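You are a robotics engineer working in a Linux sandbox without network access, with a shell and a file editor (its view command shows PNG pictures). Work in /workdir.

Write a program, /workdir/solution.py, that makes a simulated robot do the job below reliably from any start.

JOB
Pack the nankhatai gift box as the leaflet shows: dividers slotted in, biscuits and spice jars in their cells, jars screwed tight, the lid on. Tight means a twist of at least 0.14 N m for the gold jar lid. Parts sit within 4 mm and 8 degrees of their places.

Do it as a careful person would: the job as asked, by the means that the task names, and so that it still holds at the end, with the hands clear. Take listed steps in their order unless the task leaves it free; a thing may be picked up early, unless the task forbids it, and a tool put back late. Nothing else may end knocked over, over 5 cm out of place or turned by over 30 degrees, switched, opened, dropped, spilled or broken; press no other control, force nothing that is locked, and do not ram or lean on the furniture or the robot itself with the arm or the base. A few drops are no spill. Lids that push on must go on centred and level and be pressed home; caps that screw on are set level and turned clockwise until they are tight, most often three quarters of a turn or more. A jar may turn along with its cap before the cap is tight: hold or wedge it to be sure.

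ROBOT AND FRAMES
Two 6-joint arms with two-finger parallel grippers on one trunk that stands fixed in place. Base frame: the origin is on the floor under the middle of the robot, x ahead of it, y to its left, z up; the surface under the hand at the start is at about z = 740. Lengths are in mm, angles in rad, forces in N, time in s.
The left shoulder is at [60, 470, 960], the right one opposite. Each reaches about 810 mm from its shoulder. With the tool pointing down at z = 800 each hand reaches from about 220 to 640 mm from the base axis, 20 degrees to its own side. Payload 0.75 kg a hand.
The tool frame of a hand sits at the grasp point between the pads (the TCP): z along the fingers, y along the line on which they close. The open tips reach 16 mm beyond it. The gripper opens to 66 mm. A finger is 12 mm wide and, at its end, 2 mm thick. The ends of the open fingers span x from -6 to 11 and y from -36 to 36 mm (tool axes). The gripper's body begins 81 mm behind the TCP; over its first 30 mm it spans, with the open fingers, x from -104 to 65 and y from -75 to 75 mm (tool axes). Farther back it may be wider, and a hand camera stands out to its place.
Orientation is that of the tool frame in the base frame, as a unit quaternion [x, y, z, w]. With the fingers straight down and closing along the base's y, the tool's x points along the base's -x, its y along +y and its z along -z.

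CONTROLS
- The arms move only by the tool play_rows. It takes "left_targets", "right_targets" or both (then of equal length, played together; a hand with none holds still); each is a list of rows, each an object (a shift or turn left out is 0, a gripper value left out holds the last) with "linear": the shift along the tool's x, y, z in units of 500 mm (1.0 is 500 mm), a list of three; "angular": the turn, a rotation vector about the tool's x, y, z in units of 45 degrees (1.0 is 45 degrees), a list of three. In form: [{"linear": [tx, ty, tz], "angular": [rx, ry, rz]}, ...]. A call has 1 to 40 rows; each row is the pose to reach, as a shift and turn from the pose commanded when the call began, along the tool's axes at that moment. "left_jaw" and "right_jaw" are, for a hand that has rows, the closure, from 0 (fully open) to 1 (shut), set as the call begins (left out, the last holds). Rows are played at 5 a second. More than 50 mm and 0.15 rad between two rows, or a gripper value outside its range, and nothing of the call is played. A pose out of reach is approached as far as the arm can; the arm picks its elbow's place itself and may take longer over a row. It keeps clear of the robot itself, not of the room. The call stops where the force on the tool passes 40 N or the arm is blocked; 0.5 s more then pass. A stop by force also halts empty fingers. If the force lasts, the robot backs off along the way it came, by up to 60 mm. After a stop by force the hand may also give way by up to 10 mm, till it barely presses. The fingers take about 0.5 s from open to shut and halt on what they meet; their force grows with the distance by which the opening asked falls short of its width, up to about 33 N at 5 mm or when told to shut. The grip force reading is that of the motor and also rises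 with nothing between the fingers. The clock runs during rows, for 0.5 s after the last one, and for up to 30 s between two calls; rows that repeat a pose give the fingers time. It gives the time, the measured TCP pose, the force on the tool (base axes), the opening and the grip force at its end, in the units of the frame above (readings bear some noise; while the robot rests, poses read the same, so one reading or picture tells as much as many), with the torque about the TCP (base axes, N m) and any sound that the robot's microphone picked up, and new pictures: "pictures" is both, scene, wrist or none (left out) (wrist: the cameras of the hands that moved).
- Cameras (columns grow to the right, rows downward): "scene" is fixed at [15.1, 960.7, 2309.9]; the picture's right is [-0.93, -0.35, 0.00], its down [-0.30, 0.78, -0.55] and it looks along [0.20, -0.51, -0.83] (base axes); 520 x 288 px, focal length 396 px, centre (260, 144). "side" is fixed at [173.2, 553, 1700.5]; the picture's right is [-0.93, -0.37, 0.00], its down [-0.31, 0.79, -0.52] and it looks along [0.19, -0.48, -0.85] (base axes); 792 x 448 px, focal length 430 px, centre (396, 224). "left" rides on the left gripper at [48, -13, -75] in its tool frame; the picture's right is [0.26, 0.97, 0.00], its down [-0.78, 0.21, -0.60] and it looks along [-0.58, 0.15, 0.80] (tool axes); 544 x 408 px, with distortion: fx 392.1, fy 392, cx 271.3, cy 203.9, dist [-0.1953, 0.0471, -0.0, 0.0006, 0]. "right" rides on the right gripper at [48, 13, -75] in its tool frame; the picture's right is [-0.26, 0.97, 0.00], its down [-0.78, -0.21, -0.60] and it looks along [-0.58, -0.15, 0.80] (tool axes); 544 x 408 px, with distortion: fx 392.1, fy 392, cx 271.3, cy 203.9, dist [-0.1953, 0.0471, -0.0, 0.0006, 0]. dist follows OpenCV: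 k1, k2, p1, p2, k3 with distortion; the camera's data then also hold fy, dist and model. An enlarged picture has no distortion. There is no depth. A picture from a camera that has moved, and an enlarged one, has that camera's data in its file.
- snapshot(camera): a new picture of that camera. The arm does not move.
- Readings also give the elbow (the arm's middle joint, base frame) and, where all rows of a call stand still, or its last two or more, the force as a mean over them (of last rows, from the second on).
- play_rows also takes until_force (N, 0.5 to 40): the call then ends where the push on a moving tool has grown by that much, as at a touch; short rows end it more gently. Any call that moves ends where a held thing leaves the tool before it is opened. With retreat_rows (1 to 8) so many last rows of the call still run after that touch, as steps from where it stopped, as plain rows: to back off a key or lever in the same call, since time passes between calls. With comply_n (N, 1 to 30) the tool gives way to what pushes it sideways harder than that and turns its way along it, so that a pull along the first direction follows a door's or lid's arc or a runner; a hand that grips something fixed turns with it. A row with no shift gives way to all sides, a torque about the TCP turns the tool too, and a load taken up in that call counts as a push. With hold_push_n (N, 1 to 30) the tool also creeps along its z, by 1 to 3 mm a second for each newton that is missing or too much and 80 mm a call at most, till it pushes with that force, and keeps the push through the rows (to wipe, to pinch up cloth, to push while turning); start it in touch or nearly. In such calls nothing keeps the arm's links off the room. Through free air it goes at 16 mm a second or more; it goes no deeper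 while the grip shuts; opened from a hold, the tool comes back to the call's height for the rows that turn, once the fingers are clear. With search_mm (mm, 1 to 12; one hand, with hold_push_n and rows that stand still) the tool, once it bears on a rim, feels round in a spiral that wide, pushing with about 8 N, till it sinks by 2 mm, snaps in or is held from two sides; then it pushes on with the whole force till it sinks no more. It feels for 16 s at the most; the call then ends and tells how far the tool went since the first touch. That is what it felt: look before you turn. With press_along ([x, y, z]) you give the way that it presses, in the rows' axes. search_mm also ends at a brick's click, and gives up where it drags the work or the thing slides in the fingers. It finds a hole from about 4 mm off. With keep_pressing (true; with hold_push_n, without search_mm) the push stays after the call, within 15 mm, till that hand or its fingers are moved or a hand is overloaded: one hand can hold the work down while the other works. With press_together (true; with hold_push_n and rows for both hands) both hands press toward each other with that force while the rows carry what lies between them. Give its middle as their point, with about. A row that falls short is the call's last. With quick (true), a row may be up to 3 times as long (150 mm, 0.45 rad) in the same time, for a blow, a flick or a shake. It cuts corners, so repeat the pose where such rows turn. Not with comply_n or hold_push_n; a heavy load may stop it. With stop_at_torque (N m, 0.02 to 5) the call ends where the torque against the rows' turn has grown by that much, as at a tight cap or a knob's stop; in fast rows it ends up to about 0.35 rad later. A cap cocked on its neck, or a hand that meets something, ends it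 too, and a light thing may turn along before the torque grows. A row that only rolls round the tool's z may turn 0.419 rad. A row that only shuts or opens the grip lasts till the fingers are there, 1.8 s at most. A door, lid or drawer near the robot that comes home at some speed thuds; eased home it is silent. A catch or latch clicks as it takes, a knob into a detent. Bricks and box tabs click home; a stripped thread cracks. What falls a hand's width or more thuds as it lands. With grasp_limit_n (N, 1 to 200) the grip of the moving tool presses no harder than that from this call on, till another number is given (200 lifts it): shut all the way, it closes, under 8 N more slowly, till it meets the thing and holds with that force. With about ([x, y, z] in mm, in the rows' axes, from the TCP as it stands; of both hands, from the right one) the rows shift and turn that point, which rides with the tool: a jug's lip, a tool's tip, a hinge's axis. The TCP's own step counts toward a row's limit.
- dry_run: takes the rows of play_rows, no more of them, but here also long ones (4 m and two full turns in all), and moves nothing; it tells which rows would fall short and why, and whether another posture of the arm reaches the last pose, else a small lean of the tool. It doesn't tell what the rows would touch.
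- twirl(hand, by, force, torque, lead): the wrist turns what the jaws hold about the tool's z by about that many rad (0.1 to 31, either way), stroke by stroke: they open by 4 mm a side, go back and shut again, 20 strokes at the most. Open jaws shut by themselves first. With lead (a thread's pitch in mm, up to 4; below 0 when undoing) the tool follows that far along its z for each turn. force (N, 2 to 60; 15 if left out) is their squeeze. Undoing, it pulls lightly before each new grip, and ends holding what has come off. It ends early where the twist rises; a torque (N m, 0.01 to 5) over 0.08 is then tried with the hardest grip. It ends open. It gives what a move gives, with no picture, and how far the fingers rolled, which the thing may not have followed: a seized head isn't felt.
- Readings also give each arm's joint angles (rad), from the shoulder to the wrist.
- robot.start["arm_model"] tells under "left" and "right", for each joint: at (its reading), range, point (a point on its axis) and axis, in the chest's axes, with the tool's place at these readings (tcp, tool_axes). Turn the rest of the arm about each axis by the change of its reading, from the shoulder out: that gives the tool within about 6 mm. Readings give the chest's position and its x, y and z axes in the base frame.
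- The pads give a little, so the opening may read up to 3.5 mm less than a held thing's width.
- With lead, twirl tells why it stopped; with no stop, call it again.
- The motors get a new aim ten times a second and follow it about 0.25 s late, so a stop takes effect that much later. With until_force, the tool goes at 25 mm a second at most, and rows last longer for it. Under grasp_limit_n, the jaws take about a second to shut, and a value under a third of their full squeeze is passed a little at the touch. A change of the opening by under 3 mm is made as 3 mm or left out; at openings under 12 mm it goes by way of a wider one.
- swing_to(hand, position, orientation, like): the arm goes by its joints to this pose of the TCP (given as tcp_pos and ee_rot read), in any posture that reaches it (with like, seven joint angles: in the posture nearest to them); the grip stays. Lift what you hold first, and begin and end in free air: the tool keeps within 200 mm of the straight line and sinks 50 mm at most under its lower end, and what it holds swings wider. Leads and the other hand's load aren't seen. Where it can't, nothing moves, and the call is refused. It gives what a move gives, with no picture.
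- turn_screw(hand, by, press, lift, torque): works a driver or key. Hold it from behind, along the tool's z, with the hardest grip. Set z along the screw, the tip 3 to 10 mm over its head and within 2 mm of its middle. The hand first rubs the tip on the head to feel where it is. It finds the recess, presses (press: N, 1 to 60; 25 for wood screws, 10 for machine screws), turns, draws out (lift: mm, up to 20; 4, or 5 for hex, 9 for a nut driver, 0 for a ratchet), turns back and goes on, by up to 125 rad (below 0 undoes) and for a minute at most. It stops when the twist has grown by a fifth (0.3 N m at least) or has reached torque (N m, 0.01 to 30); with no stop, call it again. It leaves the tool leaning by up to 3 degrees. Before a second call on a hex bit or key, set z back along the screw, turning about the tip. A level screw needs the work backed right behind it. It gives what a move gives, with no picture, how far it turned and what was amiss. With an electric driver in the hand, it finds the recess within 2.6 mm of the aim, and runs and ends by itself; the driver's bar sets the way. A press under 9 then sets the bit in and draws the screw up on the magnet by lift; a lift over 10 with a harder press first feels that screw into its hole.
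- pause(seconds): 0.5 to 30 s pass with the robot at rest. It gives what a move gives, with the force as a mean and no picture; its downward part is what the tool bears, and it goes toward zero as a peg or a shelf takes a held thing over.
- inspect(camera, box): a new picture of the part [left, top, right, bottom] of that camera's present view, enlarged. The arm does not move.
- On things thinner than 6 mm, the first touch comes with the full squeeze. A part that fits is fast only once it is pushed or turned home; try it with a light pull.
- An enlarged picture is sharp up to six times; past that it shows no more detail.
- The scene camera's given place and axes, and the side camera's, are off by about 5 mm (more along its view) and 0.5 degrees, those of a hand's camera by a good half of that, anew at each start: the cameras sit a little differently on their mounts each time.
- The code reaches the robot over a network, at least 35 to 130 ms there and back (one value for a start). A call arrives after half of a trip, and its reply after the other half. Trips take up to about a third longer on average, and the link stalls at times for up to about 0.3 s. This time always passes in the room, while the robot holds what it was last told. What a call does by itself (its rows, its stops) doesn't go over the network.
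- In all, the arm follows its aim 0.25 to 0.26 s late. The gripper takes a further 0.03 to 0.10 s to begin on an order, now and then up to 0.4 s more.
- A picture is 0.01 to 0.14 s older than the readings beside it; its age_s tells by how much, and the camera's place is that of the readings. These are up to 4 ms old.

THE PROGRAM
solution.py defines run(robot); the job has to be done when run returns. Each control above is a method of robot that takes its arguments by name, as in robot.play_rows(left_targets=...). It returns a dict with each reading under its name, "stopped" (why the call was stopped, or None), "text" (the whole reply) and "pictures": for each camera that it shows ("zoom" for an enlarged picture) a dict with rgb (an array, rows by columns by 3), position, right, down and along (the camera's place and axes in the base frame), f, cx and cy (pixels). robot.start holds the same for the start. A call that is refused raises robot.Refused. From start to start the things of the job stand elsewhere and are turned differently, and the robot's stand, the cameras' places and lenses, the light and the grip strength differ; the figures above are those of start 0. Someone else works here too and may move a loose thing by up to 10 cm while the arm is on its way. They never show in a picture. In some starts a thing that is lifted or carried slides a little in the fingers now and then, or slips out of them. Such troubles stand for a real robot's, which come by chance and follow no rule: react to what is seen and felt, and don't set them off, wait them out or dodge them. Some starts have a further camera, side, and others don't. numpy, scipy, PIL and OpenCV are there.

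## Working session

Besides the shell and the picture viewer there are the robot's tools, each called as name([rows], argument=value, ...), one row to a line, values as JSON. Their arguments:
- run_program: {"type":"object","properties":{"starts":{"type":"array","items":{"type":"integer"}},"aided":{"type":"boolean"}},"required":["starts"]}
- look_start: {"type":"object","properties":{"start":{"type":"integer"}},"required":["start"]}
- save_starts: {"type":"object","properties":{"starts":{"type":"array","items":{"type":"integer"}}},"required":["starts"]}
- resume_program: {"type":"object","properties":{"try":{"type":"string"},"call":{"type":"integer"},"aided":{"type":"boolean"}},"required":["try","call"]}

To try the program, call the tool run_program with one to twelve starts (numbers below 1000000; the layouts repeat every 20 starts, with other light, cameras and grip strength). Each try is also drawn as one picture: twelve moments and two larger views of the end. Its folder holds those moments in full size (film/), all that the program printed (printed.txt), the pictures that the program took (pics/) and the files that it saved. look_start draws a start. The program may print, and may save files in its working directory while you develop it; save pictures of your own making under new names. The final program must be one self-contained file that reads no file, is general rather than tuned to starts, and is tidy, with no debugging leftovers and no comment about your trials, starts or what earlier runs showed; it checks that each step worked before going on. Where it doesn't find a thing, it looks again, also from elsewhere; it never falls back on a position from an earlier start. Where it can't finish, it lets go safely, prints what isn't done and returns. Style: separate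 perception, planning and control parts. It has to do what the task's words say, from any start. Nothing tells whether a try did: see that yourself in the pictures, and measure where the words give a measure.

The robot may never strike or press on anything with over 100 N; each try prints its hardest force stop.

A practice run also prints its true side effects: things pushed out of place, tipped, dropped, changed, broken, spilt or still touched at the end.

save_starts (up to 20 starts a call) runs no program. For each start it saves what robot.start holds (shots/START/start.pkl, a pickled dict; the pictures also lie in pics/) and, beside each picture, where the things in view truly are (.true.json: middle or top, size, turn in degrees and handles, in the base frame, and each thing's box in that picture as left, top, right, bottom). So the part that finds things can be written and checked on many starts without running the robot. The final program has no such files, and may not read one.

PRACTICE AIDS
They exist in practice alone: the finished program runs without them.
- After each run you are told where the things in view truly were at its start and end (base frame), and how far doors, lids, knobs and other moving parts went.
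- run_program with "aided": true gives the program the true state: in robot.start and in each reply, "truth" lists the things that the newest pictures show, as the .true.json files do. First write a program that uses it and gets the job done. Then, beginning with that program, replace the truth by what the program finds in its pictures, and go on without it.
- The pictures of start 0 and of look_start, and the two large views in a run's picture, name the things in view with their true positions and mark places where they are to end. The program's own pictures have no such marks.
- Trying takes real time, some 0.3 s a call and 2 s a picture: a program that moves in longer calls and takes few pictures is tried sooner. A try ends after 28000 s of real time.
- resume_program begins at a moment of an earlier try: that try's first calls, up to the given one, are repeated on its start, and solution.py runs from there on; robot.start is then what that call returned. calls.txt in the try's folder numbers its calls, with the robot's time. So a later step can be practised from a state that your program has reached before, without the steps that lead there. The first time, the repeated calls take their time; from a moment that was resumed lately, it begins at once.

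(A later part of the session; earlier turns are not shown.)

run_program(starts=[441,443,444,446,447,450,451,455,456,457,458,459])

```text
start 441: the program ran to its end; ended at 1555 s after 761 calls; force stops 0; side effects: none; picture: runs/062_start441/film.png
truly, at the start (base frame, mm): gift box middle [498.0, -83.0, 753.0], turned -93.0 degrees; long divider middle [490.0, 185.0, 758.0], turned -94.0 degrees; long divider middle [530.0, 182.0, 758.0], turned -94.0 degrees; short divider middle [570.0, 180.0, 758.0], turned -94.0 degrees; short divider middle [610.0, 177.0, 758.0], turned -94.0 degrees; square saffron jar middle [443.0, 233.0, 770.0], turned -1.0 degrees; square pistachio jar middle [371.0, 91.0, 770.0], turned 80.0 degrees; square clove jar middle [333.0, 306.0, 770.0], turned -135.0 degrees; cardamom biscuit case middle [335.0, -536.0, 756.0], turned -153.0 degrees; rose biscuit case middle [300.0, -246.0, 764.0], turned -34.0 degrees; cocoa biscuit case middle [317.0, -437.0, 764.0], turned -90.0 degrees; cocoa biscuit case middle [387.0, -273.0, 764.0], turned -90.0 degrees; rose biscuit case middle [494.0, -531.0, 756.0], turned -166.0 degrees; cardamom biscuit case middle [317.0, -355.0, 764.0], turned -90.0 degrees; gift box lid middle [532.0, -355.0, 786.0], turned -90.0 degrees; gold jar lid middle [558.0, 393.0, 746.0], turned -176.0 degrees
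truly, at the end (base frame, mm): gift box middle [333.0, -54.0, 753.0], turned -99.0 degrees; long divider middle [306.0, -50.0, 756.0], turned -99.0 degrees; long divider middle [543.0, 178.0, 749.0], turned -94.0 degrees; short divider middle [363.0, -56.0, 757.0], turned -99.0 degrees; short divider middle [338.0, -23.0, 764.0], turned -9.0 degrees; square saffron jar middle [437.0, 234.0, 770.0], turned -1.0 degrees; square pistachio jar middle [357.0, 97.0, 770.0], turned 74.0 degrees; square clove jar middle [326.0, 307.0, 770.0], turned -135.0 degrees; cardamom biscuit case middle [335.0, -536.0, 756.0], turned -153.0 degrees; rose biscuit case middle [300.0, -246.0, 764.0], turned -34.0 degrees; cocoa biscuit case middle [317.0, -437.0, 764.0], turned -90.0 degrees; cocoa biscuit case middle [387.0, -273.0, 764.0], turned -90.0 degrees; rose biscuit case middle [494.0, -531.0, 756.0], turned -166.0 degrees; cardamom biscuit case middle [317.0, -355.0, 764.0], turned -90.0 degrees; gift box lid middle [532.0, -355.0, 786.0], turned -90.0 degrees; gold jar lid middle [558.0, 393.0, 746.0], turned -176.0 degrees
The long divider has caught on something.
The long divider has caught on something.
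The long divider has caught on something.
The long divider has caught on something.
The long divider has caught on something.
The long divider has caught on something.
Trouble: the long divider won't go in.
Trouble: the long divider is no longer where it was.
The long divider has caught on something.
The long divider has caught on something.
The long divider has caught on something.
The long divider has caught on something.
The long divider has caught on something.
The long divider has caught on something.
Trouble: the long divider won't go in.
Trouble: the left hand has shut to 0.0 mm instead of 21 mm.
Trouble: the short divider is no longer where it was.
Trouble: what looks like the short divider is out of reach.
Trouble: what looks like the short divider is out of reach.
Trouble: what looks like the short divider is out of reach.
Trouble: what looks like the short divider is out of reach.
Trouble: what looks like the short divider is out of reach.
Trouble: what looks like the short divider is out of reach.
Trouble: what looks like the short divider is out of reach.
Trouble: what looks like the short divider is out of reach.
Trouble: what looks like the short divider is out of reach.
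Trouble: what looks like the short divider is out of reach.
Trouble: what looks like the short divider is out of reach.
Trouble: what looks like the short divider is out of reach.
Trouble: what looks like the short divider is out of reach.
Trouble: the short divider isn't seen clearly.
Trouble: the short divider isn't seen clearly.
Trouble: the short divider isn't seen clearly.
Trouble: the short divider isn't seen clearly.
Trouble: the short divider isn't seen clearly.
Trouble: the short divider isn't seen clearly.
Trouble: the short divider isn't seen clearly.
Not done: short divider in its place; saffron jar in its place; pistachio jar in its place; clove jar in its place; lid on the saffron jar; lid on the pistachio jar; lid on the clove jar; saffron jar screwed tight; pistachio jar screwed tight; clove jar screwed tight; cocoa biscuit in its place; rose biscuit in its place; cardamom biscuit in its place; cardamom biscuit in its place; rose biscuit in its place; cocoa biscuit in its place; box lid in its place.

start 443: the program ran to its end; ended at 1322 s after 783 calls; force stops 0; side effects: none; picture: runs/062_start443/film.png
truly, at the start (base frame, mm): gift box middle [513.0, -26.0, 753.0], turned 83.0 degrees; long divider middle [480.0, 250.0, 758.0], turned -90.0 degrees; long divider middle [520.0, 250.0, 758.0], turned -90.0 degrees; short divider middle [560.0, 250.0, 758.0], turned -90.0 degrees; short divider middle [600.0, 250.0, 758.0], turned -90.0 degrees; square saffron jar middle [419.0, 258.0, 770.0], turned -73.0 degrees; square pistachio jar middle [410.0, 170.0, 770.0], turned -90.0 degrees; square clove jar middle [458.0, 409.0, 762.0], turned -81.0 degrees; cardamom biscuit case middle [305.0, -487.0, 756.0],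 turned 104.0 degrees; rose biscuit case middle [282.0, -222.0, 762.0], turned -97.0 degrees; cocoa biscuit case middle [326.0, -391.0, 764.0], turned -88.0 degrees; cocoa biscuit case middle [392.0, -225.0, 764.0], turned -88.0 degrees; rose biscuit case middle [391.0, -341.0, 764.0], turned 96.0 degrees; cardamom biscuit case middle [324.0, -309.0, 764.0], turned -88.0 degrees; gift box lid middle [542.0, -359.0, 786.0], turned -86.0 degrees; gold jar lid middle [359.0, 401.0, 746.0], turned 180.0 degrees
truly, at the end (base frame, mm): gift box middle [333.0, -45.0, 753.0], turned 162.0 degrees; long divider middle [324.0, -72.0, 756.0], turned -18.0 degrees; long divider middle [342.0, -17.0, 756.0], turned -18.0 degrees; short divider middle [303.0, -35.0, 756.0], turned 72.0 degrees; short divider middle [363.0, -54.0, 756.0], turned 72.0 degrees; square saffron jar middle [274.0, -25.0, 768.0], turned 73.0 degrees; square pistachio jar middle [334.0, -46.0, 768.0], turned -16.0 degrees; square clove jar middle [392.0, -64.0, 768.0], turned 162.0 degrees; cardamom biscuit case middle [255.0, -81.0, 762.0], turned -156.0 degrees; rose biscuit case middle [350.0, 10.0, 762.0], turned -155.0 degrees; cocoa biscuit case middle [376.0, -119.0, 762.0], turned 14.0 degrees; cocoa biscuit case middle [291.0, 30.0, 762.0], turned -31.0 degrees; rose biscuit case middle [316.0, -101.0, 762.0], turned 108.0 degrees; cardamom biscuit case middle [411.0, -9.0, 762.0], turned -92.0 degrees; gift box lid middle [333.0, -43.0, 784.0], turned -18.0 degrees; gold jar lid middle [334.0, -46.0, 787.0], turned -92.0 degrees
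The short divider has caught on something.
The short divider has caught on something.
Trouble: the clove jar is no longer where it was.
The cocoa biscuit isn't in its place.
The cardamom biscuit isn't in its place.
The rose biscuit isn't in its place.
The box is packed and closed.

start 444: the program ran to its end; ended at 1172 s after 724 calls; force stops 0; side effects: none; picture: runs/062_start444/film.png
truly, at the start (base frame, mm): gift box middle [554.0, -53.0, 753.0], turned -89.0 degrees; long divider middle [581.0, 232.0, 758.0], turned -89.0 degrees; long divider middle [621.0, 233.0, 758.0], turned -89.0 degrees; short divider middle [661.0, 234.0, 758.0], turned -89.0 degrees; short divider middle [701.0, 235.0, 758.0], turned -89.0 degrees; square saffron jar middle [458.0, 238.0, 770.0], turned 120.0 degrees; square pistachio jar middle [513.0, 150.0, 770.0], turned -89.0 degrees; square clove jar middle [398.0, 401.0, 762.0], turned -41.0 degrees; cardamom biscuit case middle [487.0, -305.0, 764.0], turned -90.0 degrees; rose biscuit case middle [379.0, -190.0, 762.0], turned 125.0 degrees; cocoa biscuit case middle [426.0, -474.0, 756.0], turned 139.0 degrees; cocoa biscuit case middle [487.0, -223.0, 764.0], turned -90.0 degrees; rose biscuit case middle [487.0, -387.0, 764.0], turned -90.0 degrees; cardamom biscuit case middle [405.0, -327.0, 764.0], turned 114.0 degrees; gift box lid middle [632.0, -305.0, 786.0], turned -90.0 degrees; gold jar lid middle [622.0, 449.0, 746.0], turned -18.0 degrees
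truly, at the end (base frame, mm): gift box middle [407.0, -46.0, 753.0], turned -90.0 degrees; long divider middle [378.0, -46.0, 756.0], turned -90.0 degrees; long divider middle [436.0, -47.0, 756.0], turned -90.0 degrees; short divider middle [407.0, -15.0, 757.0], turned 0.0 degrees; short divider middle [407.0, -78.0, 756.0], turned 0.0 degrees; square saffron jar middle [408.0, 19.0, 768.0], turned -179.0 degrees; square pistachio jar middle [406.0, -44.0, 768.0], turned -1.0 degrees; square clove jar middle [405.0, -109.0, 768.0], turned 90.0 degrees; cardamom biscuit case middle [463.0, -110.0, 762.0], turned 31.0 degrees; rose biscuit case middle [465.0, -46.0, 762.0], turned -22.0 degrees; cocoa biscuit case middle [349.0, -109.0, 762.0], turned -176.0 degrees; cocoa biscuit case middle [466.0, 17.0, 762.0], turned -105.0 degrees; rose biscuit case middle [349.0, -45.0, 762.0], turned -59.0 degrees; cardamom biscuit case middle [349.0, 15.0, 762.0], turned 53.0 degrees; gift box lid middle [407.0, -47.0, 784.0], turned -91.0 degrees; gold jar lid middle [405.0, -109.0, 787.0], turned 27.0 degrees
The short divider has caught on something.
The clove jar isn't in its place.
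The pistachio jar isn't in its place.
The box is packed and closed.

start 446: the program ran to its end; ended at 1222 s after 701 calls; force stops 0; side effects: none; picture: runs/062_start446/film.png
truly, at the start (base frame, mm): gift box middle [494.0, 45.0, 753.0], turned -94.0 degrees; long divider middle [480.0, 300.0, 758.0], turned -90.0 degrees; long divider middle [520.0, 300.0, 758.0], turned -90.0 degrees; short divider middle [560.0, 300.0, 758.0], turned -90.0 degrees; short divider middle [600.0, 300.0, 758.0], turned -90.0 degrees; square saffron jar middle [324.0, 454.0, 762.0], turned 10.0 degrees; square pistachio jar middle [433.0, 207.0, 770.0], turned 14.0 degrees; square clove jar middle [401.0, 445.0, 766.0], turned -41.0 degrees; cardamom biscuit case middle [296.0, -253.0, 764.0], turned -1.0 degrees; rose biscuit case middle [307.0, -135.0, 764.0], turned 37.0 degrees; cocoa biscuit case middle [303.0, -372.0, 764.0], turned -45.0 degrees; cocoa biscuit case middle [387.0, -173.0, 764.0], turned -90.0 degrees; rose biscuit case middle [387.0, -337.0, 764.0], turned -90.0 degrees; cardamom biscuit case middle [457.0, -415.0, 756.0], turned -94.0 degrees; gift box lid middle [532.0, -255.0, 786.0], turned -90.0 degrees; gold jar lid middle [330.0, 380.0, 754.0], turned 90.0 degrees
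truly, at the end (base frame, mm): gift box middle [336.0, -20.0, 753.0], turned -1.0 degrees; long divider middle [335.0, -49.0, 756.0], turned 0.0 degrees; long divider middle [337.0, 9.0, 756.0], turned -1.0 degrees; short divider middle [305.0, -20.0, 756.0], turned 90.0 degrees; short divider middle [367.0, -20.0, 756.0], turned 90.0 degrees; square saffron jar middle [272.0, -21.0, 768.0], turned -1.0 degrees; square pistachio jar middle [336.0, -19.0, 768.0], turned -180.0 degrees; square clove jar middle [399.0, -19.0, 768.0], turned -90.0 degrees; cardamom biscuit case middle [399.0, 38.0, 762.0], turned -106.0 degrees; rose biscuit case middle [334.0, -78.0, 762.0], turned -68.0 degrees; cocoa biscuit case middle [398.0, -79.0, 762.0], turned 148.0 degrees; cocoa biscuit case middle [274.0, 36.0, 762.0], turned -166.0 degrees; rose biscuit case middle [337.0, 39.0, 762.0], turned -1.0 degrees; cardamom biscuit case middle [273.0, -76.0, 762.0], turned 160.0 degrees; gift box lid middle [336.0, -19.0, 784.0], turned -1.0 degrees; gold jar lid middle [336.0, -19.0, 787.0], turned 140.0 degrees
The rose biscuit isn't in its place.
The box is packed and closed.

start 447: the program ran to its end; ended at 1399 s after 788 calls; force stops 0; side effects: none; picture: runs/062_start447/film.png
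truly, at the start (base frame, mm): gift box middle [467.0, 108.0, 753.0], turned -97.0 degrees; long divider middle [480.0, 400.0, 758.0], turned -90.0 degrees; long divider middle [520.0, 400.0, 758.0], turned -90.0 degrees; short divider middle [560.0, 400.0, 758.0], turned -90.0 degrees; short divider middle [600.0, 400.0, 758.0], turned -90.0 degrees; square saffron jar middle [332.0, 574.0, 762.0], turned -2.0 degrees; square pistachio jar middle [401.0, 265.0, 767.0], turned 2.0 degrees; square clove jar middle [435.0, 541.0, 766.0], turned 172.0 degrees; cardamom biscuit case middle [315.0, -157.0, 764.0], turned 178.0 degrees; rose biscuit case middle [306.0, -71.0, 764.0], turned -55.0 degrees; cocoa biscuit case middle [322.0, -247.0, 764.0], turned -87.0 degrees; cocoa biscuit case middle [385.0, -80.0, 764.0], turned -87.0 degrees; rose biscuit case middle [392.0, -244.0, 764.0], turned -87.0 degrees; cardamom biscuit case middle [488.0, -340.0, 756.0], turned -173.0 degrees; gift box lid middle [533.0, -155.0, 786.0], turned -87.0 degrees; gold jar lid middle [513.0, 551.0, 746.0], turned 103.0 degrees
truly, at the end (base frame, mm): gift box middle [320.0, 80.0, 753.0], turned 11.0 degrees; long divider middle [326.0, 51.0, 756.0], turned 11.0 degrees; long divider middle [314.0, 108.0, 756.0], turned 11.0 degrees; short divider middle [289.0, 74.0, 756.0], turned 101.0 degrees; short divider middle [351.0, 86.0, 756.0], turned 101.0 degrees; square saffron jar middle [258.0, 69.0, 768.0], turned 101.0 degrees; square pistachio jar middle [319.0, 79.0, 768.0], turned 11.0 degrees; square clove jar middle [383.0, 92.0, 768.0], turned -168.0 degrees; cardamom biscuit case middle [269.0, 11.0, 762.0], turned -170.0 degrees; rose biscuit case middle [309.0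, 137.0, 762.0], turned 113.0 degrees; cocoa biscuit case middle [248.0, 126.0, 762.0], turned 105.0 degrees; cocoa biscuit case middle [393.0, 36.0, 762.0], turned -60.0 degrees; rose biscuit case middle [331.0, 22.0, 762.0], turned -61.0 degrees; cardamom biscuit case middle [370.0, 148.0, 762.0], turned 139.0 degrees; gift box lid middle [321.0, 81.0, 784.0], turned 11.0 degrees; gold jar lid middle [258.0, 69.0, 787.0], turned 98.0 degrees
Trouble: stopped in row 5 (right hand): the held thing left the tool; the commanded pose is now the measured one.
The clove jar isn't in its place.
The clove jar isn't in its place.
Trouble: stopped in row 6 (right hand): the held thing left the tool; the commanded pose is now the measured one.
Trouble: the cardamom biscuit is no longer where it was.
The pistachio jar isn't in its place.
The box is packed and closed.

start 450: the program ran to its end; ended at 1284 s after 739 calls; force stops 0; side effects: none; picture: runs/062_start450/film.png
truly, at the start (base frame, mm): gift box middle [486.0, -90.0, 753.0], turned -81.0 degrees; long divider middle [480.0, 200.0, 758.0], turned -90.0 degrees; long divider middle [520.0, 200.0, 758.0], turned -90.0 degrees; short divider middle [560.0, 200.0, 758.0], turned -90.0 degrees; short divider middle [600.0, 200.0, 758.0], turned -90.0 degrees; square saffron jar middle [431.0, 272.0, 770.0], turned 34.0 degrees; square pistachio jar middle [421.0, 85.0, 770.0], turned -80.0 degrees; square clove jar middle [450.0, 353.0, 762.0], turned -4.0 degrees; cardamom biscuit case middle [334.0, -339.0, 764.0], turned 1.0 degrees; rose biscuit case middle [317.0, -273.0, 764.0], turned -90.0 degrees; cocoa biscuit case middle [485.0, -511.0, 756.0], turned 77.0 degrees; cocoa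 biscuit case middle [387.0, -273.0, 764.0], turned -90.0 degrees; rose biscuit case middle [387.0, -437.0, 764.0], turned -90.0 degrees; cardamom biscuit case middle [356.0, -523.0, 756.0], turned 87.0 degrees; gift box lid middle [532.0, -355.0, 786.0], turned -90.0 degrees; gold jar lid middle [344.0, 298.0, 754.0], turned -97.0 degrees
truly, at the end (base frame, mm): gift box middle [327.0, -38.0, 753.0], turned -180.0 degrees; long divider middle [328.0, -9.0, 756.0], turned -180.0 degrees; long divider middle [328.0, -67.0, 756.0], turned -180.0 degrees; short divider middle [359.0, -38.0, 756.0], turned -90.0 degrees; short divider middle [296.0, -38.0, 757.0], turned -90.0 degrees; square saffron jar middle [390.0, -38.0, 768.0], turned 0.0 degrees; square pistachio jar middle [326.0, -38.0, 768.0], turned 1.0 degrees; square clove jar middle [267.0, -37.0, 768.0], turned -90.0 degrees; cardamom biscuit case middle [390.0, 19.0, 762.0], turned 30.0 degrees; rose biscuit case middle [328.0, 19.0, 762.0], turned 90.0 degrees; cocoa biscuit case middle [266.0, 20.0, 762.0], turned -104.0 degrees; cocoa biscuit case middle [390.0, -96.0, 762.0], turned 15.0 degrees; rose biscuit case middle [327.0, -97.0, 762.0], turned 45.0 degrees; cardamom biscuit case middle [264.0, -96.0, 762.0], turned -137.0 degrees; gift box lid middle [328.0, -37.0, 784.0], turned 0.0 degrees; gold jar lid middle [267.0, -37.0, 787.0], turned -143.0 degrees
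The short divider has caught on something.
Trouble: the clove jar is no longer where it was.
The jar lid has caught on something.
The box is packed and closed.

start 451: the program ran to its end; ended at 1260 s after 723 calls; force stops 0; side effects: none; picture: runs/062_start451/film.png
truly, at the start (base frame, mm): gift box middle [452.0, 110.0, 753.0], turned -11.0 degrees; long divider middle [480.0, 400.0, 758.0], turned -90.0 degrees; long divider middle [520.0, 400.0, 758.0], turned -90.0 degrees; short divider middle [560.0, 400.0, 758.0], turned -90.0 degrees; short divider middle [600.0, 400.0, 758.0], turned -90.0 degrees; square saffron jar middle [449.0, 578.0, 762.0], turned 173.0 degrees; square pistachio jar middle [391.0, 298.0, 770.0], turned 118.0 degrees; square clove jar middle [410.0, 480.0, 770.0], turned -90.0 degrees; cardamom biscuit case middle [307.0, -234.0, 764.0], turned 168.0 degrees; rose biscuit case middle [291.0, -70.0, 764.0], turned 125.0 degrees; cocoa biscuit case middle [318.0, -311.0, 756.0], turned 131.0 degrees; cocoa biscuit case middle [387.0, -73.0, 764.0], turned -90.0 degrees; rose biscuit case middle [496.0, -339.0, 756.0], turned -41.0 degrees; cardamom biscuit case middle [317.0, -155.0, 764.0], turned -90.0 degrees; gift box lid middle [545.0, -127.0, 786.0], turned 178.0 degrees; gold jar lid middle [330.0, 480.0, 754.0], turned 90.0 degrees
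truly, at the end (base frame, mm): gift box middle [318.0, 86.0, 753.0], turned -174.0 degrees; long divider middle [321.0, 57.0, 756.0], turned -174.0 degrees; long divider middle [315.0, 115.0, 756.0], turned -174.0 degrees; short divider middle [349.0, 89.0, 756.0], turned 96.0 degrees; short divider middle [286.0, 83.0, 756.0], turned 96.0 degrees; square saffron jar middle [380.0, 94.0, 768.0], turned -84.0 degrees; square pistachio jar middle [317.0, 86.0, 768.0], turned -85.0 degrees; square clove jar middle [257.0, 79.0, 768.0], turned -173.0 degrees; cardamom biscuit case middle [261.0, 21.0, 762.0], turned 174.0 degrees; rose biscuit case middle [323.0, 29.0, 762.0], turned -32.0 degrees; cocoa biscuit case middle [386.0, 36.0, 762.0], turned 33.0 degrees; cocoa biscuit case middle [249.0, 136.0, 762.0], turned 112.0 degrees; rose biscuit case middle [312.0, 144.0, 762.0], turned -95.0 degrees; cardamom biscuit case middle [372.0, 151.0, 762.0], turned -83.0 degrees; gift box lid middle [317.0, 84.0, 784.0], turned -174.0 degrees; gold jar lid middle [380.0, 94.0, 787.0], turned -117.0 degrees
The pistachio jar isn't in its place.
The saffron jar isn't in its place.
The box is packed and closed.

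start 455: the program ran to its end; ended at 1272 s after 706 calls; force stops 0; side effects: none; picture: runs/062_start455/film.png
truly, at the start (base frame, mm): gift box middle [597.0, 98.0, 753.0], turned -90.0 degrees; long divider middle [530.0, 350.0, 758.0], turned -90.0 degrees; long divider middle [570.0, 350.0, 758.0], turned -90.0 degrees; short divider middle [610.0, 350.0, 758.0], turned -90.0 degrees; short divider middle [650.0, 350.0, 758.0], turned -90.0 degrees; square saffron jar middle [361.0, 507.0, 762.0], turned 129.0 degrees; square pistachio jar middle [463.0, 294.0, 770.0], turned -11.0 degrees; square clove jar middle [483.0, 369.0, 770.0], turned -75.0 degrees; cardamom biscuit case middle [442.0, -196.0, 764.0], turned -94.0 degrees; rose biscuit case middle [378.0, -109.0, 764.0], turned -94.0 degrees; cocoa biscuit case middle [356.0, -309.0, 764.0], turned -74.0 degrees; cocoa biscuit case middle [448.0, -115.0, 764.0], turned -94.0 degrees; rose biscuit case middle [520.0, -361.0, 756.0], turned 115.0 degrees; cardamom biscuit case middle [372.0, -191.0, 764.0], turned -94.0 degrees; gift box lid middle [586.0, -207.0, 786.0], turned -94.0 degrees; gold jar lid middle [485.0, 473.0, 753.0], turned -167.0 degrees
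truly, at the end (base frame, mm): gift box middle [382.0, 44.0, 753.0], turned 178.0 degrees; long divider middle [381.0, 15.0, 756.0], turned -2.0 degrees; long divider middle [383.0, 73.0, 756.0], turned 178.0 degrees; short divider middle [413.0, 43.0, 756.0], turned -91.0 degrees; short divider middle [351.0, 45.0, 756.0], turned 89.0 degrees; square saffron jar middle [443.0, 42.0, 768.0], turned -2.0 degrees; square pistachio jar middle [384.0, 45.0, 768.0], turned -92.0 degrees; square clove jar middle [319.0, 46.0, 768.0], turned -1.0 degrees; cardamom biscuit case middle [317.0, -12.0, 762.0], turned -50.0 degrees; rose biscuit case middle [383.0, 103.0, 762.0], turned 160.0 degrees; cocoa biscuit case middle [320.0, 105.0, 762.0], turned 14.0 degrees; cocoa biscuit case middle [443.0, -16.0, 762.0], turned -156.0 degrees; rose biscuit case middle [381.0, -13.0, 762.0], turned -157.0 degrees; cardamom biscuit case middle [446.0, 98.0, 762.0], turned 159.0 degrees; gift box lid middle [381.0, 43.0, 784.0], turned -2.0 degrees; gold jar lid middle [443.0, 42.0, 787.0], turned -7.0 degrees
Trouble: the jar lid is no longer where it was.
The pistachio jar isn't in its place.
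The box is packed and closed.

start 456: the program ran to its end; ended at 1225 s after 709 calls; force stops 0; side effects: none; picture: runs/062_start456/film.png
truly, at the start (base frame, mm): gift box middle [533.0, 95.0, 753.0], turned 6.0 degrees; long divider middle [530.0, 350.0, 758.0], turned -90.0 degrees; long divider middle [570.0, 350.0, 758.0], turned -90.0 degrees; short divider middle [610.0, 350.0, 758.0], turned -90.0 degrees; short divider middle [650.0, 350.0, 758.0], turned -90.0 degrees; square saffron jar middle [385.0, 505.0, 762.0], turned 34.0 degrees; square pistachio jar middle [326.0, 418.0, 767.0], turned -91.0 degrees; square clove jar middle [460.0, 430.0, 770.0], turned -90.0 degrees; cardamom biscuit case middle [349.0, -325.0, 764.0], turned -159.0 degrees; rose biscuit case middle [331.0, -130.0, 763.0], turned 95.0 degrees; cocoa biscuit case middle [502.0, -368.0, 756.0], turned 107.0 degrees; cocoa biscuit case middle [437.0, -123.0, 764.0], turned -90.0 degrees; rose biscuit case middle [437.0, -287.0, 764.0], turned -90.0 degrees; cardamom biscuit case middle [367.0, -205.0, 764.0], turned -90.0 degrees; gift box lid middle [582.0, -205.0, 786.0], turned -90.0 degrees; gold jar lid middle [544.0, 499.0, 746.0], turned 60.0 degrees
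truly, at the end (base frame, mm): gift box middle [375.0, 55.0, 753.0], turned 79.0 degrees; long divider middle [346.0, 60.0, 756.0], turned 79.0 degrees; long divider middle [403.0, 49.0, 756.0], turned 79.0 degrees; short divider middle [369.0, 24.0, 756.0], turned -11.0 degrees; short divider middle [381.0, 85.0, 756.0], turned 169.0 degrees; square saffron jar middle [386.0, 117.0, 768.0], turned -10.0 degrees; square pistachio jar middle [376.0, 54.0, 768.0], turned -100.0 degrees; square clove jar middle [365.0, -7.0, 768.0], turned -100.0 degrees; cardamom biscuit case middle [421.0, -18.0, 762.0], turned -66.0 degrees; rose biscuit case middle [317.0, 66.0, 762.0], turned -52.0 degrees; cocoa biscuit case middle [307.0, 5.0, 762.0], turned 97.0 degrees; cocoa biscuit case middle [443.0, 106.0, 762.0], turned 95.0 degrees; rose biscuit case middle [432.0, 45.0, 762.0], turned 19.0 degrees; cardamom biscuit case middle [330.0, 126.0, 762.0], turned 64.0 degrees; gift box lid middle [376.0, 55.0, 784.0], turned -101.0 degrees; gold jar lid middle [386.0, 117.0, 787.0], turned 53.0 degrees
The cocoa biscuit isn't in its place.
The cocoa biscuit isn't in its place.
The box is packed and closed.

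start 457: the program ran to its end; ended at 1224 s after 755 calls; force stops 0; side effects: none; picture: runs/062_start457/film.png
truly, at the start (base frame, mm): gift box middle [454.0, -64.0, 753.0], turned 14.0 degrees; long divider middle [530.0, 200.0, 758.0], turned -90.0 degrees; long divider middle [570.0, 200.0, 758.0], turned -90.0 degrees; short divider middle [610.0, 200.0, 758.0], turned -90.0 degrees; short divider middle [650.0, 200.0, 758.0], turned -90.0 degrees; square saffron jar middle [469.0, 248.0, 770.0], turned -79.0 degrees; square pistachio jar middle [460.0, 120.0, 770.0], turned -90.0 degrees; square clove jar middle [547.0, 353.0, 762.0], turned -83.0 degrees; cardamom biscuit case middle [444.0, -338.0, 764.0], turned -92.0 degrees; rose biscuit case middle [376.0, -254.0, 764.0], turned -92.0 degrees; cocoa biscuit case middle [423.0, -529.0, 756.0], turned 108.0 degrees; cocoa biscuit case middle [446.0, -256.0, 764.0], turned -92.0 degrees; rose biscuit case middle [402.0, -428.0, 764.0], turned 132.0 degrees; cardamom biscuit case middle [374.0, -336.0, 764.0], turned -92.0 degrees; gift box lid middle [589.0, -343.0, 786.0], turned -92.0 degrees; gold jar lid middle [473.0, 405.0, 746.0], turned -56.0 degrees
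truly, at the end (base frame, mm): gift box middle [386.0, -96.0, 753.0], turned 0.0 degrees; long divider middle [387.0, -67.0, 756.0], turned 0.0 degrees; long divider middle [386.0, -125.0, 756.0], turned 0.0 degrees; short divider middle [355.0, -96.0, 756.0], turned -90.0 degrees; short divider middle [418.0, -96.0, 756.0], turned -90.0 degrees; square saffron jar middle [448.0, -98.0, 768.0], turned -1.0 degrees; square pistachio jar middle [388.0, -96.0, 768.0], turned 1.0 degrees; square clove jar middle [325.0, -94.0, 768.0], turned 179.0 degrees; cardamom biscuit case middle [448.0, -37.0, 762.0], turned -46.0 degrees; rose biscuit case middle [386.0, -155.0, 762.0], turned -80.0 degrees; cocoa biscuit case middle [449.0, -155.0, 762.0], turned -117.0 degrees; cocoa biscuit case middle [323.0, -40.0, 762.0], turned -167.0 degrees; rose biscuit case middle [386.0, -39.0, 762.0], turned -108.0 degrees; cardamom biscuit case middle [323.0, -155.0, 762.0], turned -77.0 degrees; gift box lid middle [387.0, -96.0, 784.0], turned 0.0 degrees; gold jar lid middle [388.0, -96.0, 787.0], turned -142.0 degrees
The saffron jar isn't in its place.
Trouble: stopped in row 5 (right hand): the held thing left the tool; the commanded pose is now the measured one.
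The box is packed and closed.

start 458: the program ran to its end; ended at 1279 s after 727 calls; force stops 0; side effects: none; picture: runs/062_start458/film.png
truly, at the start (base frame, mm): gift box middle [595.0, 75.0, 753.0], turned -90.0 degrees; long divider middle [580.0, 350.0, 758.0], turned -90.0 degrees; long divider middle [620.0, 350.0, 758.0], turned -90.0 degrees; short divider middle [660.0, 350.0, 758.0], turned -90.0 degrees; short divider middle [700.0, 350.0, 758.0], turned -90.0 degrees; square saffron jar middle [617.0, 500.0, 764.0], turned 111.0 degrees; square pistachio jar middle [499.0, 218.0, 767.0], turned -97.0 degrees; square clove jar middle [533.0, 382.0, 770.0], turned -91.0 degrees; cardamom biscuit case middle [507.0, -384.0, 756.0], turned -106.0 degrees; rose biscuit case middle [379.0, -138.0, 763.0], turned -175.0 degrees; cocoa biscuit case middle [420.0, -380.0, 756.0], turned 113.0 degrees; cocoa biscuit case middle [487.0, -123.0, 764.0], turned -90.0 degrees; rose biscuit case middle [638.0, -316.0, 764.0], turned 122.0 degrees; cardamom biscuit case middle [404.0, -284.0, 764.0], turned 4.0 degrees; gift box lid middle [643.0, -149.0, 785.0], turned -91.0 degrees; gold jar lid middle [401.0, 374.0, 754.0], turned 72.0 degrees
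truly, at the end (base frame, mm): gift box middle [434.0, 41.0, 753.0], turned -92.0 degrees; long divider middle [405.0, 42.0, 756.0], turned -92.0 degrees; long divider middle [462.0, 40.0, 756.0], turned -92.0 degrees; short divider middle [435.0, 72.0, 756.0], turned 178.0 degrees; short divider middle [433.0, 10.0, 756.0], turned -2.0 degrees; square saffron jar middle [436.0, 102.0, 768.0], turned 89.0 degrees; square pistachio jar middle [434.0, 41.0, 768.0], turned 179.0 degrees; square clove jar middle [431.0, -21.0, 768.0], turned 87.0 degrees; cardamom biscuit case middle [378.0, 105.0, 762.0], turned -93.0 degrees; rose biscuit case middle [491.0, 38.0, 762.0], turned 138.0 degrees; cocoa biscuit case middle [495.0, 102.0, 762.0], turned -113.0 degrees; cocoa biscuit case middle [372.0, -21.0, 762.0], turned -92.0 degrees; rose biscuit case middle [376.0, 44.0, 762.0], turned 152.0 degrees; cardamom biscuit case middle [489.0, -23.0, 762.0], turned -73.0 degrees; gift box lid middle [435.0, 42.0, 784.0], turned -92.0 degrees; gold jar lid middle [436.0, 102.0, 787.0], turned 35.0 degrees
The clove jar isn't in its place.
The rose biscuit isn't in its place.
The box is packed and closed.

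start 459: the program ran to its end; ended at 1310 s after 766 calls; force stops 0; side effects: none; picture: runs/062_start459/film.png
truly, at the start (base frame, mm): gift box middle [477.0, 35.0, 753.0], turned -94.0 degrees; long divider middle [480.0, 300.0, 758.0], turned -90.0 degrees; long divider middle [520.0, 300.0, 758.0], turned -90.0 degrees; short divider middle [560.0, 300.0, 758.0], turned -90.0 degrees; short divider middle [600.0, 300.0, 758.0], turned -90.0 degrees; square saffron jar middle [403.0, 379.0, 770.0], turned 81.0 degrees; square pistachio jar middle [424.0, 197.0, 770.0], turned 44.0 degrees; square clove jar middle [316.0, 438.0, 766.0], turned 176.0 degrees; cardamom biscuit case middle [386.0, -239.0, 764.0], turned -89.0 degrees; rose biscuit case middle [315.0, -158.0, 764.0], turned -89.0 degrees; cocoa biscuit case middle [441.0, -404.0, 756.0], turned 106.0 degrees; cocoa biscuit case middle [385.0, -157.0, 764.0], turned -89.0 degrees; rose biscuit case middle [347.0, -373.0, 762.0], turned 112.0 degrees; cardamom biscuit case middle [313.0, -260.0, 764.0], turned -59.0 degrees; gift box lid middle [531.0, -236.0, 786.0], turned -89.0 degrees; gold jar lid middle [399.0, 454.0, 746.0], turned -109.0 degrees
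truly, at the end (base frame, mm): gift box middle [338.0, 11.0, 753.0], turned -87.0 degrees; long divider middle [309.0, 10.0, 756.0], turned -87.0 degrees; long divider middle [367.0, 12.0, 756.0], turned -87.0 degrees; short divider middle [336.0, 42.0, 756.0], turned 3.0 degrees; short divider middle [339.0, -20.0, 756.0], turned 3.0 degrees; square saffron jar middle [335.0, 71.0, 768.0], turned 93.0 degrees; square pistachio jar middle [337.0, 13.0, 768.0], turned 93.0 degrees; square clove jar middle [340.0, -51.0, 768.0], turned 93.0 degrees; cardamom biscuit case middle [280.0, 71.0, 762.0], turned 108.0 degrees; rose biscuit case middle [280.0, 8.0, 762.0], turned 18.0 degrees; cocoa biscuit case middle [283.0, -54.0, 762.0], turned 77.0 degrees; cocoa biscuit case middle [393.0, 76.0, 762.0], turned 124.0 degrees; rose biscuit case middle [396.0, 13.0, 762.0], turned -126.0 degrees; cardamom biscuit case middle [400.0, -48.0, 762.0], turned 35.0 degrees; gift box lid middle [337.0, 10.0, 784.0], turned -87.0 degrees; gold jar lid middle [340.0, -51.0, 787.0], turned 93.0 degrees
The long divider has caught on something.
The short divider has caught on something.
Trouble: the saffron jar is no longer where it was.
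The pistachio jar isn't in its place.
The box is packed and closed.
```

```bash
cd /workdir && ls runs | tail -15 && cmp solution.py final_061.py && wc -l src/*.py solution.py && cat runs/062_start441/printed.txt
```

```text
061_start433
061_start434
061_start439
062_start441
062_start443
062_start444
062_start446
062_start447
062_start450
062_start451
062_start455
062_start456
062_start457
062_start458
062_start459
   168 src/a_geom.py
   218 src/b_vision.py
   412 src/c_parts.py
   231 src/d_find.py
   115 src/dev.py
    75 src/e_calib.py
   290 src/f_scene.py
   426 src/g_plan.py
   162 src/h_arm.py
   542 src/i_job.py
  2524 solution.py
  5163 total
The long divider has caught on something.
The long divider has caught on something.
The long divider has caught on something.
The long divider has caught on something.
The long divider has caught on something.
The long divider has caught on something.
Trouble: the long divider won't go in.
Trouble: the long divider is no longer where it was.
The long divider has caught on something.
The long divider has caught on something.
The long divider has caught on something.
The long divider has caught on something.
The long divider has caught on something.
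The long divider has caught on something.
Trouble: the long divider won't go in.
Trouble: the left hand has shut to 0.0 mm instead of 21 mm.
Trouble: the short divider is no longer where it was.
Trouble: what looks like the short divider is out of reach.
Trouble: what looks like the short divider is out of reach.
Trouble: what looks like the short divider is out of reach.
Trouble: what looks like the short divider is out of reach.
Trouble: what looks like the short divider is out of reach.
Trouble: what looks like the short divider is out of reach.
Trouble: what looks like the short divider is out of reach.
Trouble: what looks like the short divider is out of reach.
Trouble: what looks like the short divider is out of reach.
Trouble: what looks like the short divider is out of reach.
Trouble: what looks like the short divider is out of reach.
Trouble: what looks like the short divider is out of reach.
Trouble: what looks like the short divider is out of reach.
Trouble: the short divider isn't seen clearly.
Trouble: the short divider isn't seen clearly.
Trouble: the short divider isn't seen clearly.
Trouble: the short divider isn't seen clearly.
Trouble: the short divider isn't seen clearly.
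Trouble: the short divider isn't seen clearly.
Trouble: the short divider isn't seen clearly.
Not done: short divider in its place; saffron jar in its place; pistachio jar in its place; clove jar in its place; lid on the saffron jar; lid on the pistachio jar; lid on the clove jar; saffron jar screwed tight; pistachio jar screwed tight; clove jar screwed tight; cocoa biscuit in its place; rose biscuit in its place; cardamom biscuit in its place; cardamom biscuit in its place; rose biscuit in its place; cocoa biscuit in its place; box lid in its place.
```

```bash
cd /workdir && ls runs/062_start441 runs/062_start459 && ls runs/062_start441/pics | wc -l && cat ev.py && cat pv.py
```

```text
runs/062_start441:
calls.txt
film
film.png
pics
printed.txt
solution.py

runs/062_start459:
calls.txt
film
film.png
pics
printed.txt
solution.py
452
"""ev.py RUN... : end errors from the last logged truth;  ev.py - : from pasted 'truly, at the end' lines"""
import re,sys,pickle,numpy as np
def judge(items,label):
    b=next(x for x in items if x[0]=='gift box'); a=np.radians(b[2]); R=np.array([[np.cos(a),np.sin(a)],[-np.sin(a),np.cos(a)]])
    s=next(x for x in items if 'saffron' in x[0]); flip=-1 if (R@(s[1][:2]-b[1][:2]))[0]>0 else 1
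    P={'long':[(0,28.75),(0,-28.75)],'short':[(31.25,0),(-31.25,0)],'saffron':[(-62.5,0)],'pistachio':[(0,0)],'clove':[(62.5,0)],'cocoa':[(-62.5,57.5),(62.5,-57.5)],'rose':[(0,57.5),(0,-57.5)],'cardamom':[(62.5,57.5),(-62.5,-57.5)],'box lid':[(0,0)],'jar lid':[(-62.5,0),(0,0),(62.5,0)]}
    Z={'long':756.5,'short':756.5,'saffron':768,'pistachio':768,'clove':768,'cocoa':762,'rose':762,'cardamom':762,'box lid':784,'jar lid':787}
    out=[];worst=(0,'');wy=0
    for n,c,y in items:
        k=next((k for k in P if k in n),None)
        if k is None: continue
        p=flip*R@(c[:2]-b[1][:2]); d=min(np.linalg.norm(p-q) for q in P[k]); dz=c[2]-Z[k]; e=np.hypot(d,dz)
        per=180 if k in('long','short') else 90; dy=(y-b[2]-90*(k=='short')+per/2)%per-per/2 if k in('long','short','saffron','pistachio','clove','box lid') else 0
        if k=='box lid': dy=(y-b[2]+90)%180-90
        worst=max(worst,(e,k)); wy=max(wy,abs(dy))
        if e>2.9 or abs(dy)>4: out.append('%s %.1f/%+.0f/%+.0f'%(k,d,dz,dy))
    print(label,'n',len(items),'worst %.1f %s, turn %.0f'%(*worst,wy),out)
if sys.argv[1]=='-':
    for i,l in enumerate(sys.stdin):
        it=[(m[0].strip(),np.array(eval(m[1])),float(m[2])) for m in re.findall(r'([a-z ]+) middle (\[[^\]]*\]), turned (-?[\d.]+)',l)]
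        if it: judge(it,i)
else:
    for r in sys.argv[1:]:
        f=open(r+'/truth.pkl','rb')
        while 1:
            try: n,t=pickle.load(f)
            except EOFError: break
        try: judge([(x['name'],np.array(x['centre'],float),x['yaw']) for x in t],r)
        except StopIteration: print(r,'no box')
import sys,glob
from PIL import Image
r=sys.argv[1]; fs=sys.argv[2:]
im=Image.new('RGB',(544*3,408*((len(fs)+2)//3)))
for i,f in enumerate(fs): im.paste(Image.open(glob.glob('runs/%s/pics/%s_*.png'%(r,f))[0]),(544*(i%3),408*(i//3)))
im.save('v/o.png')
```

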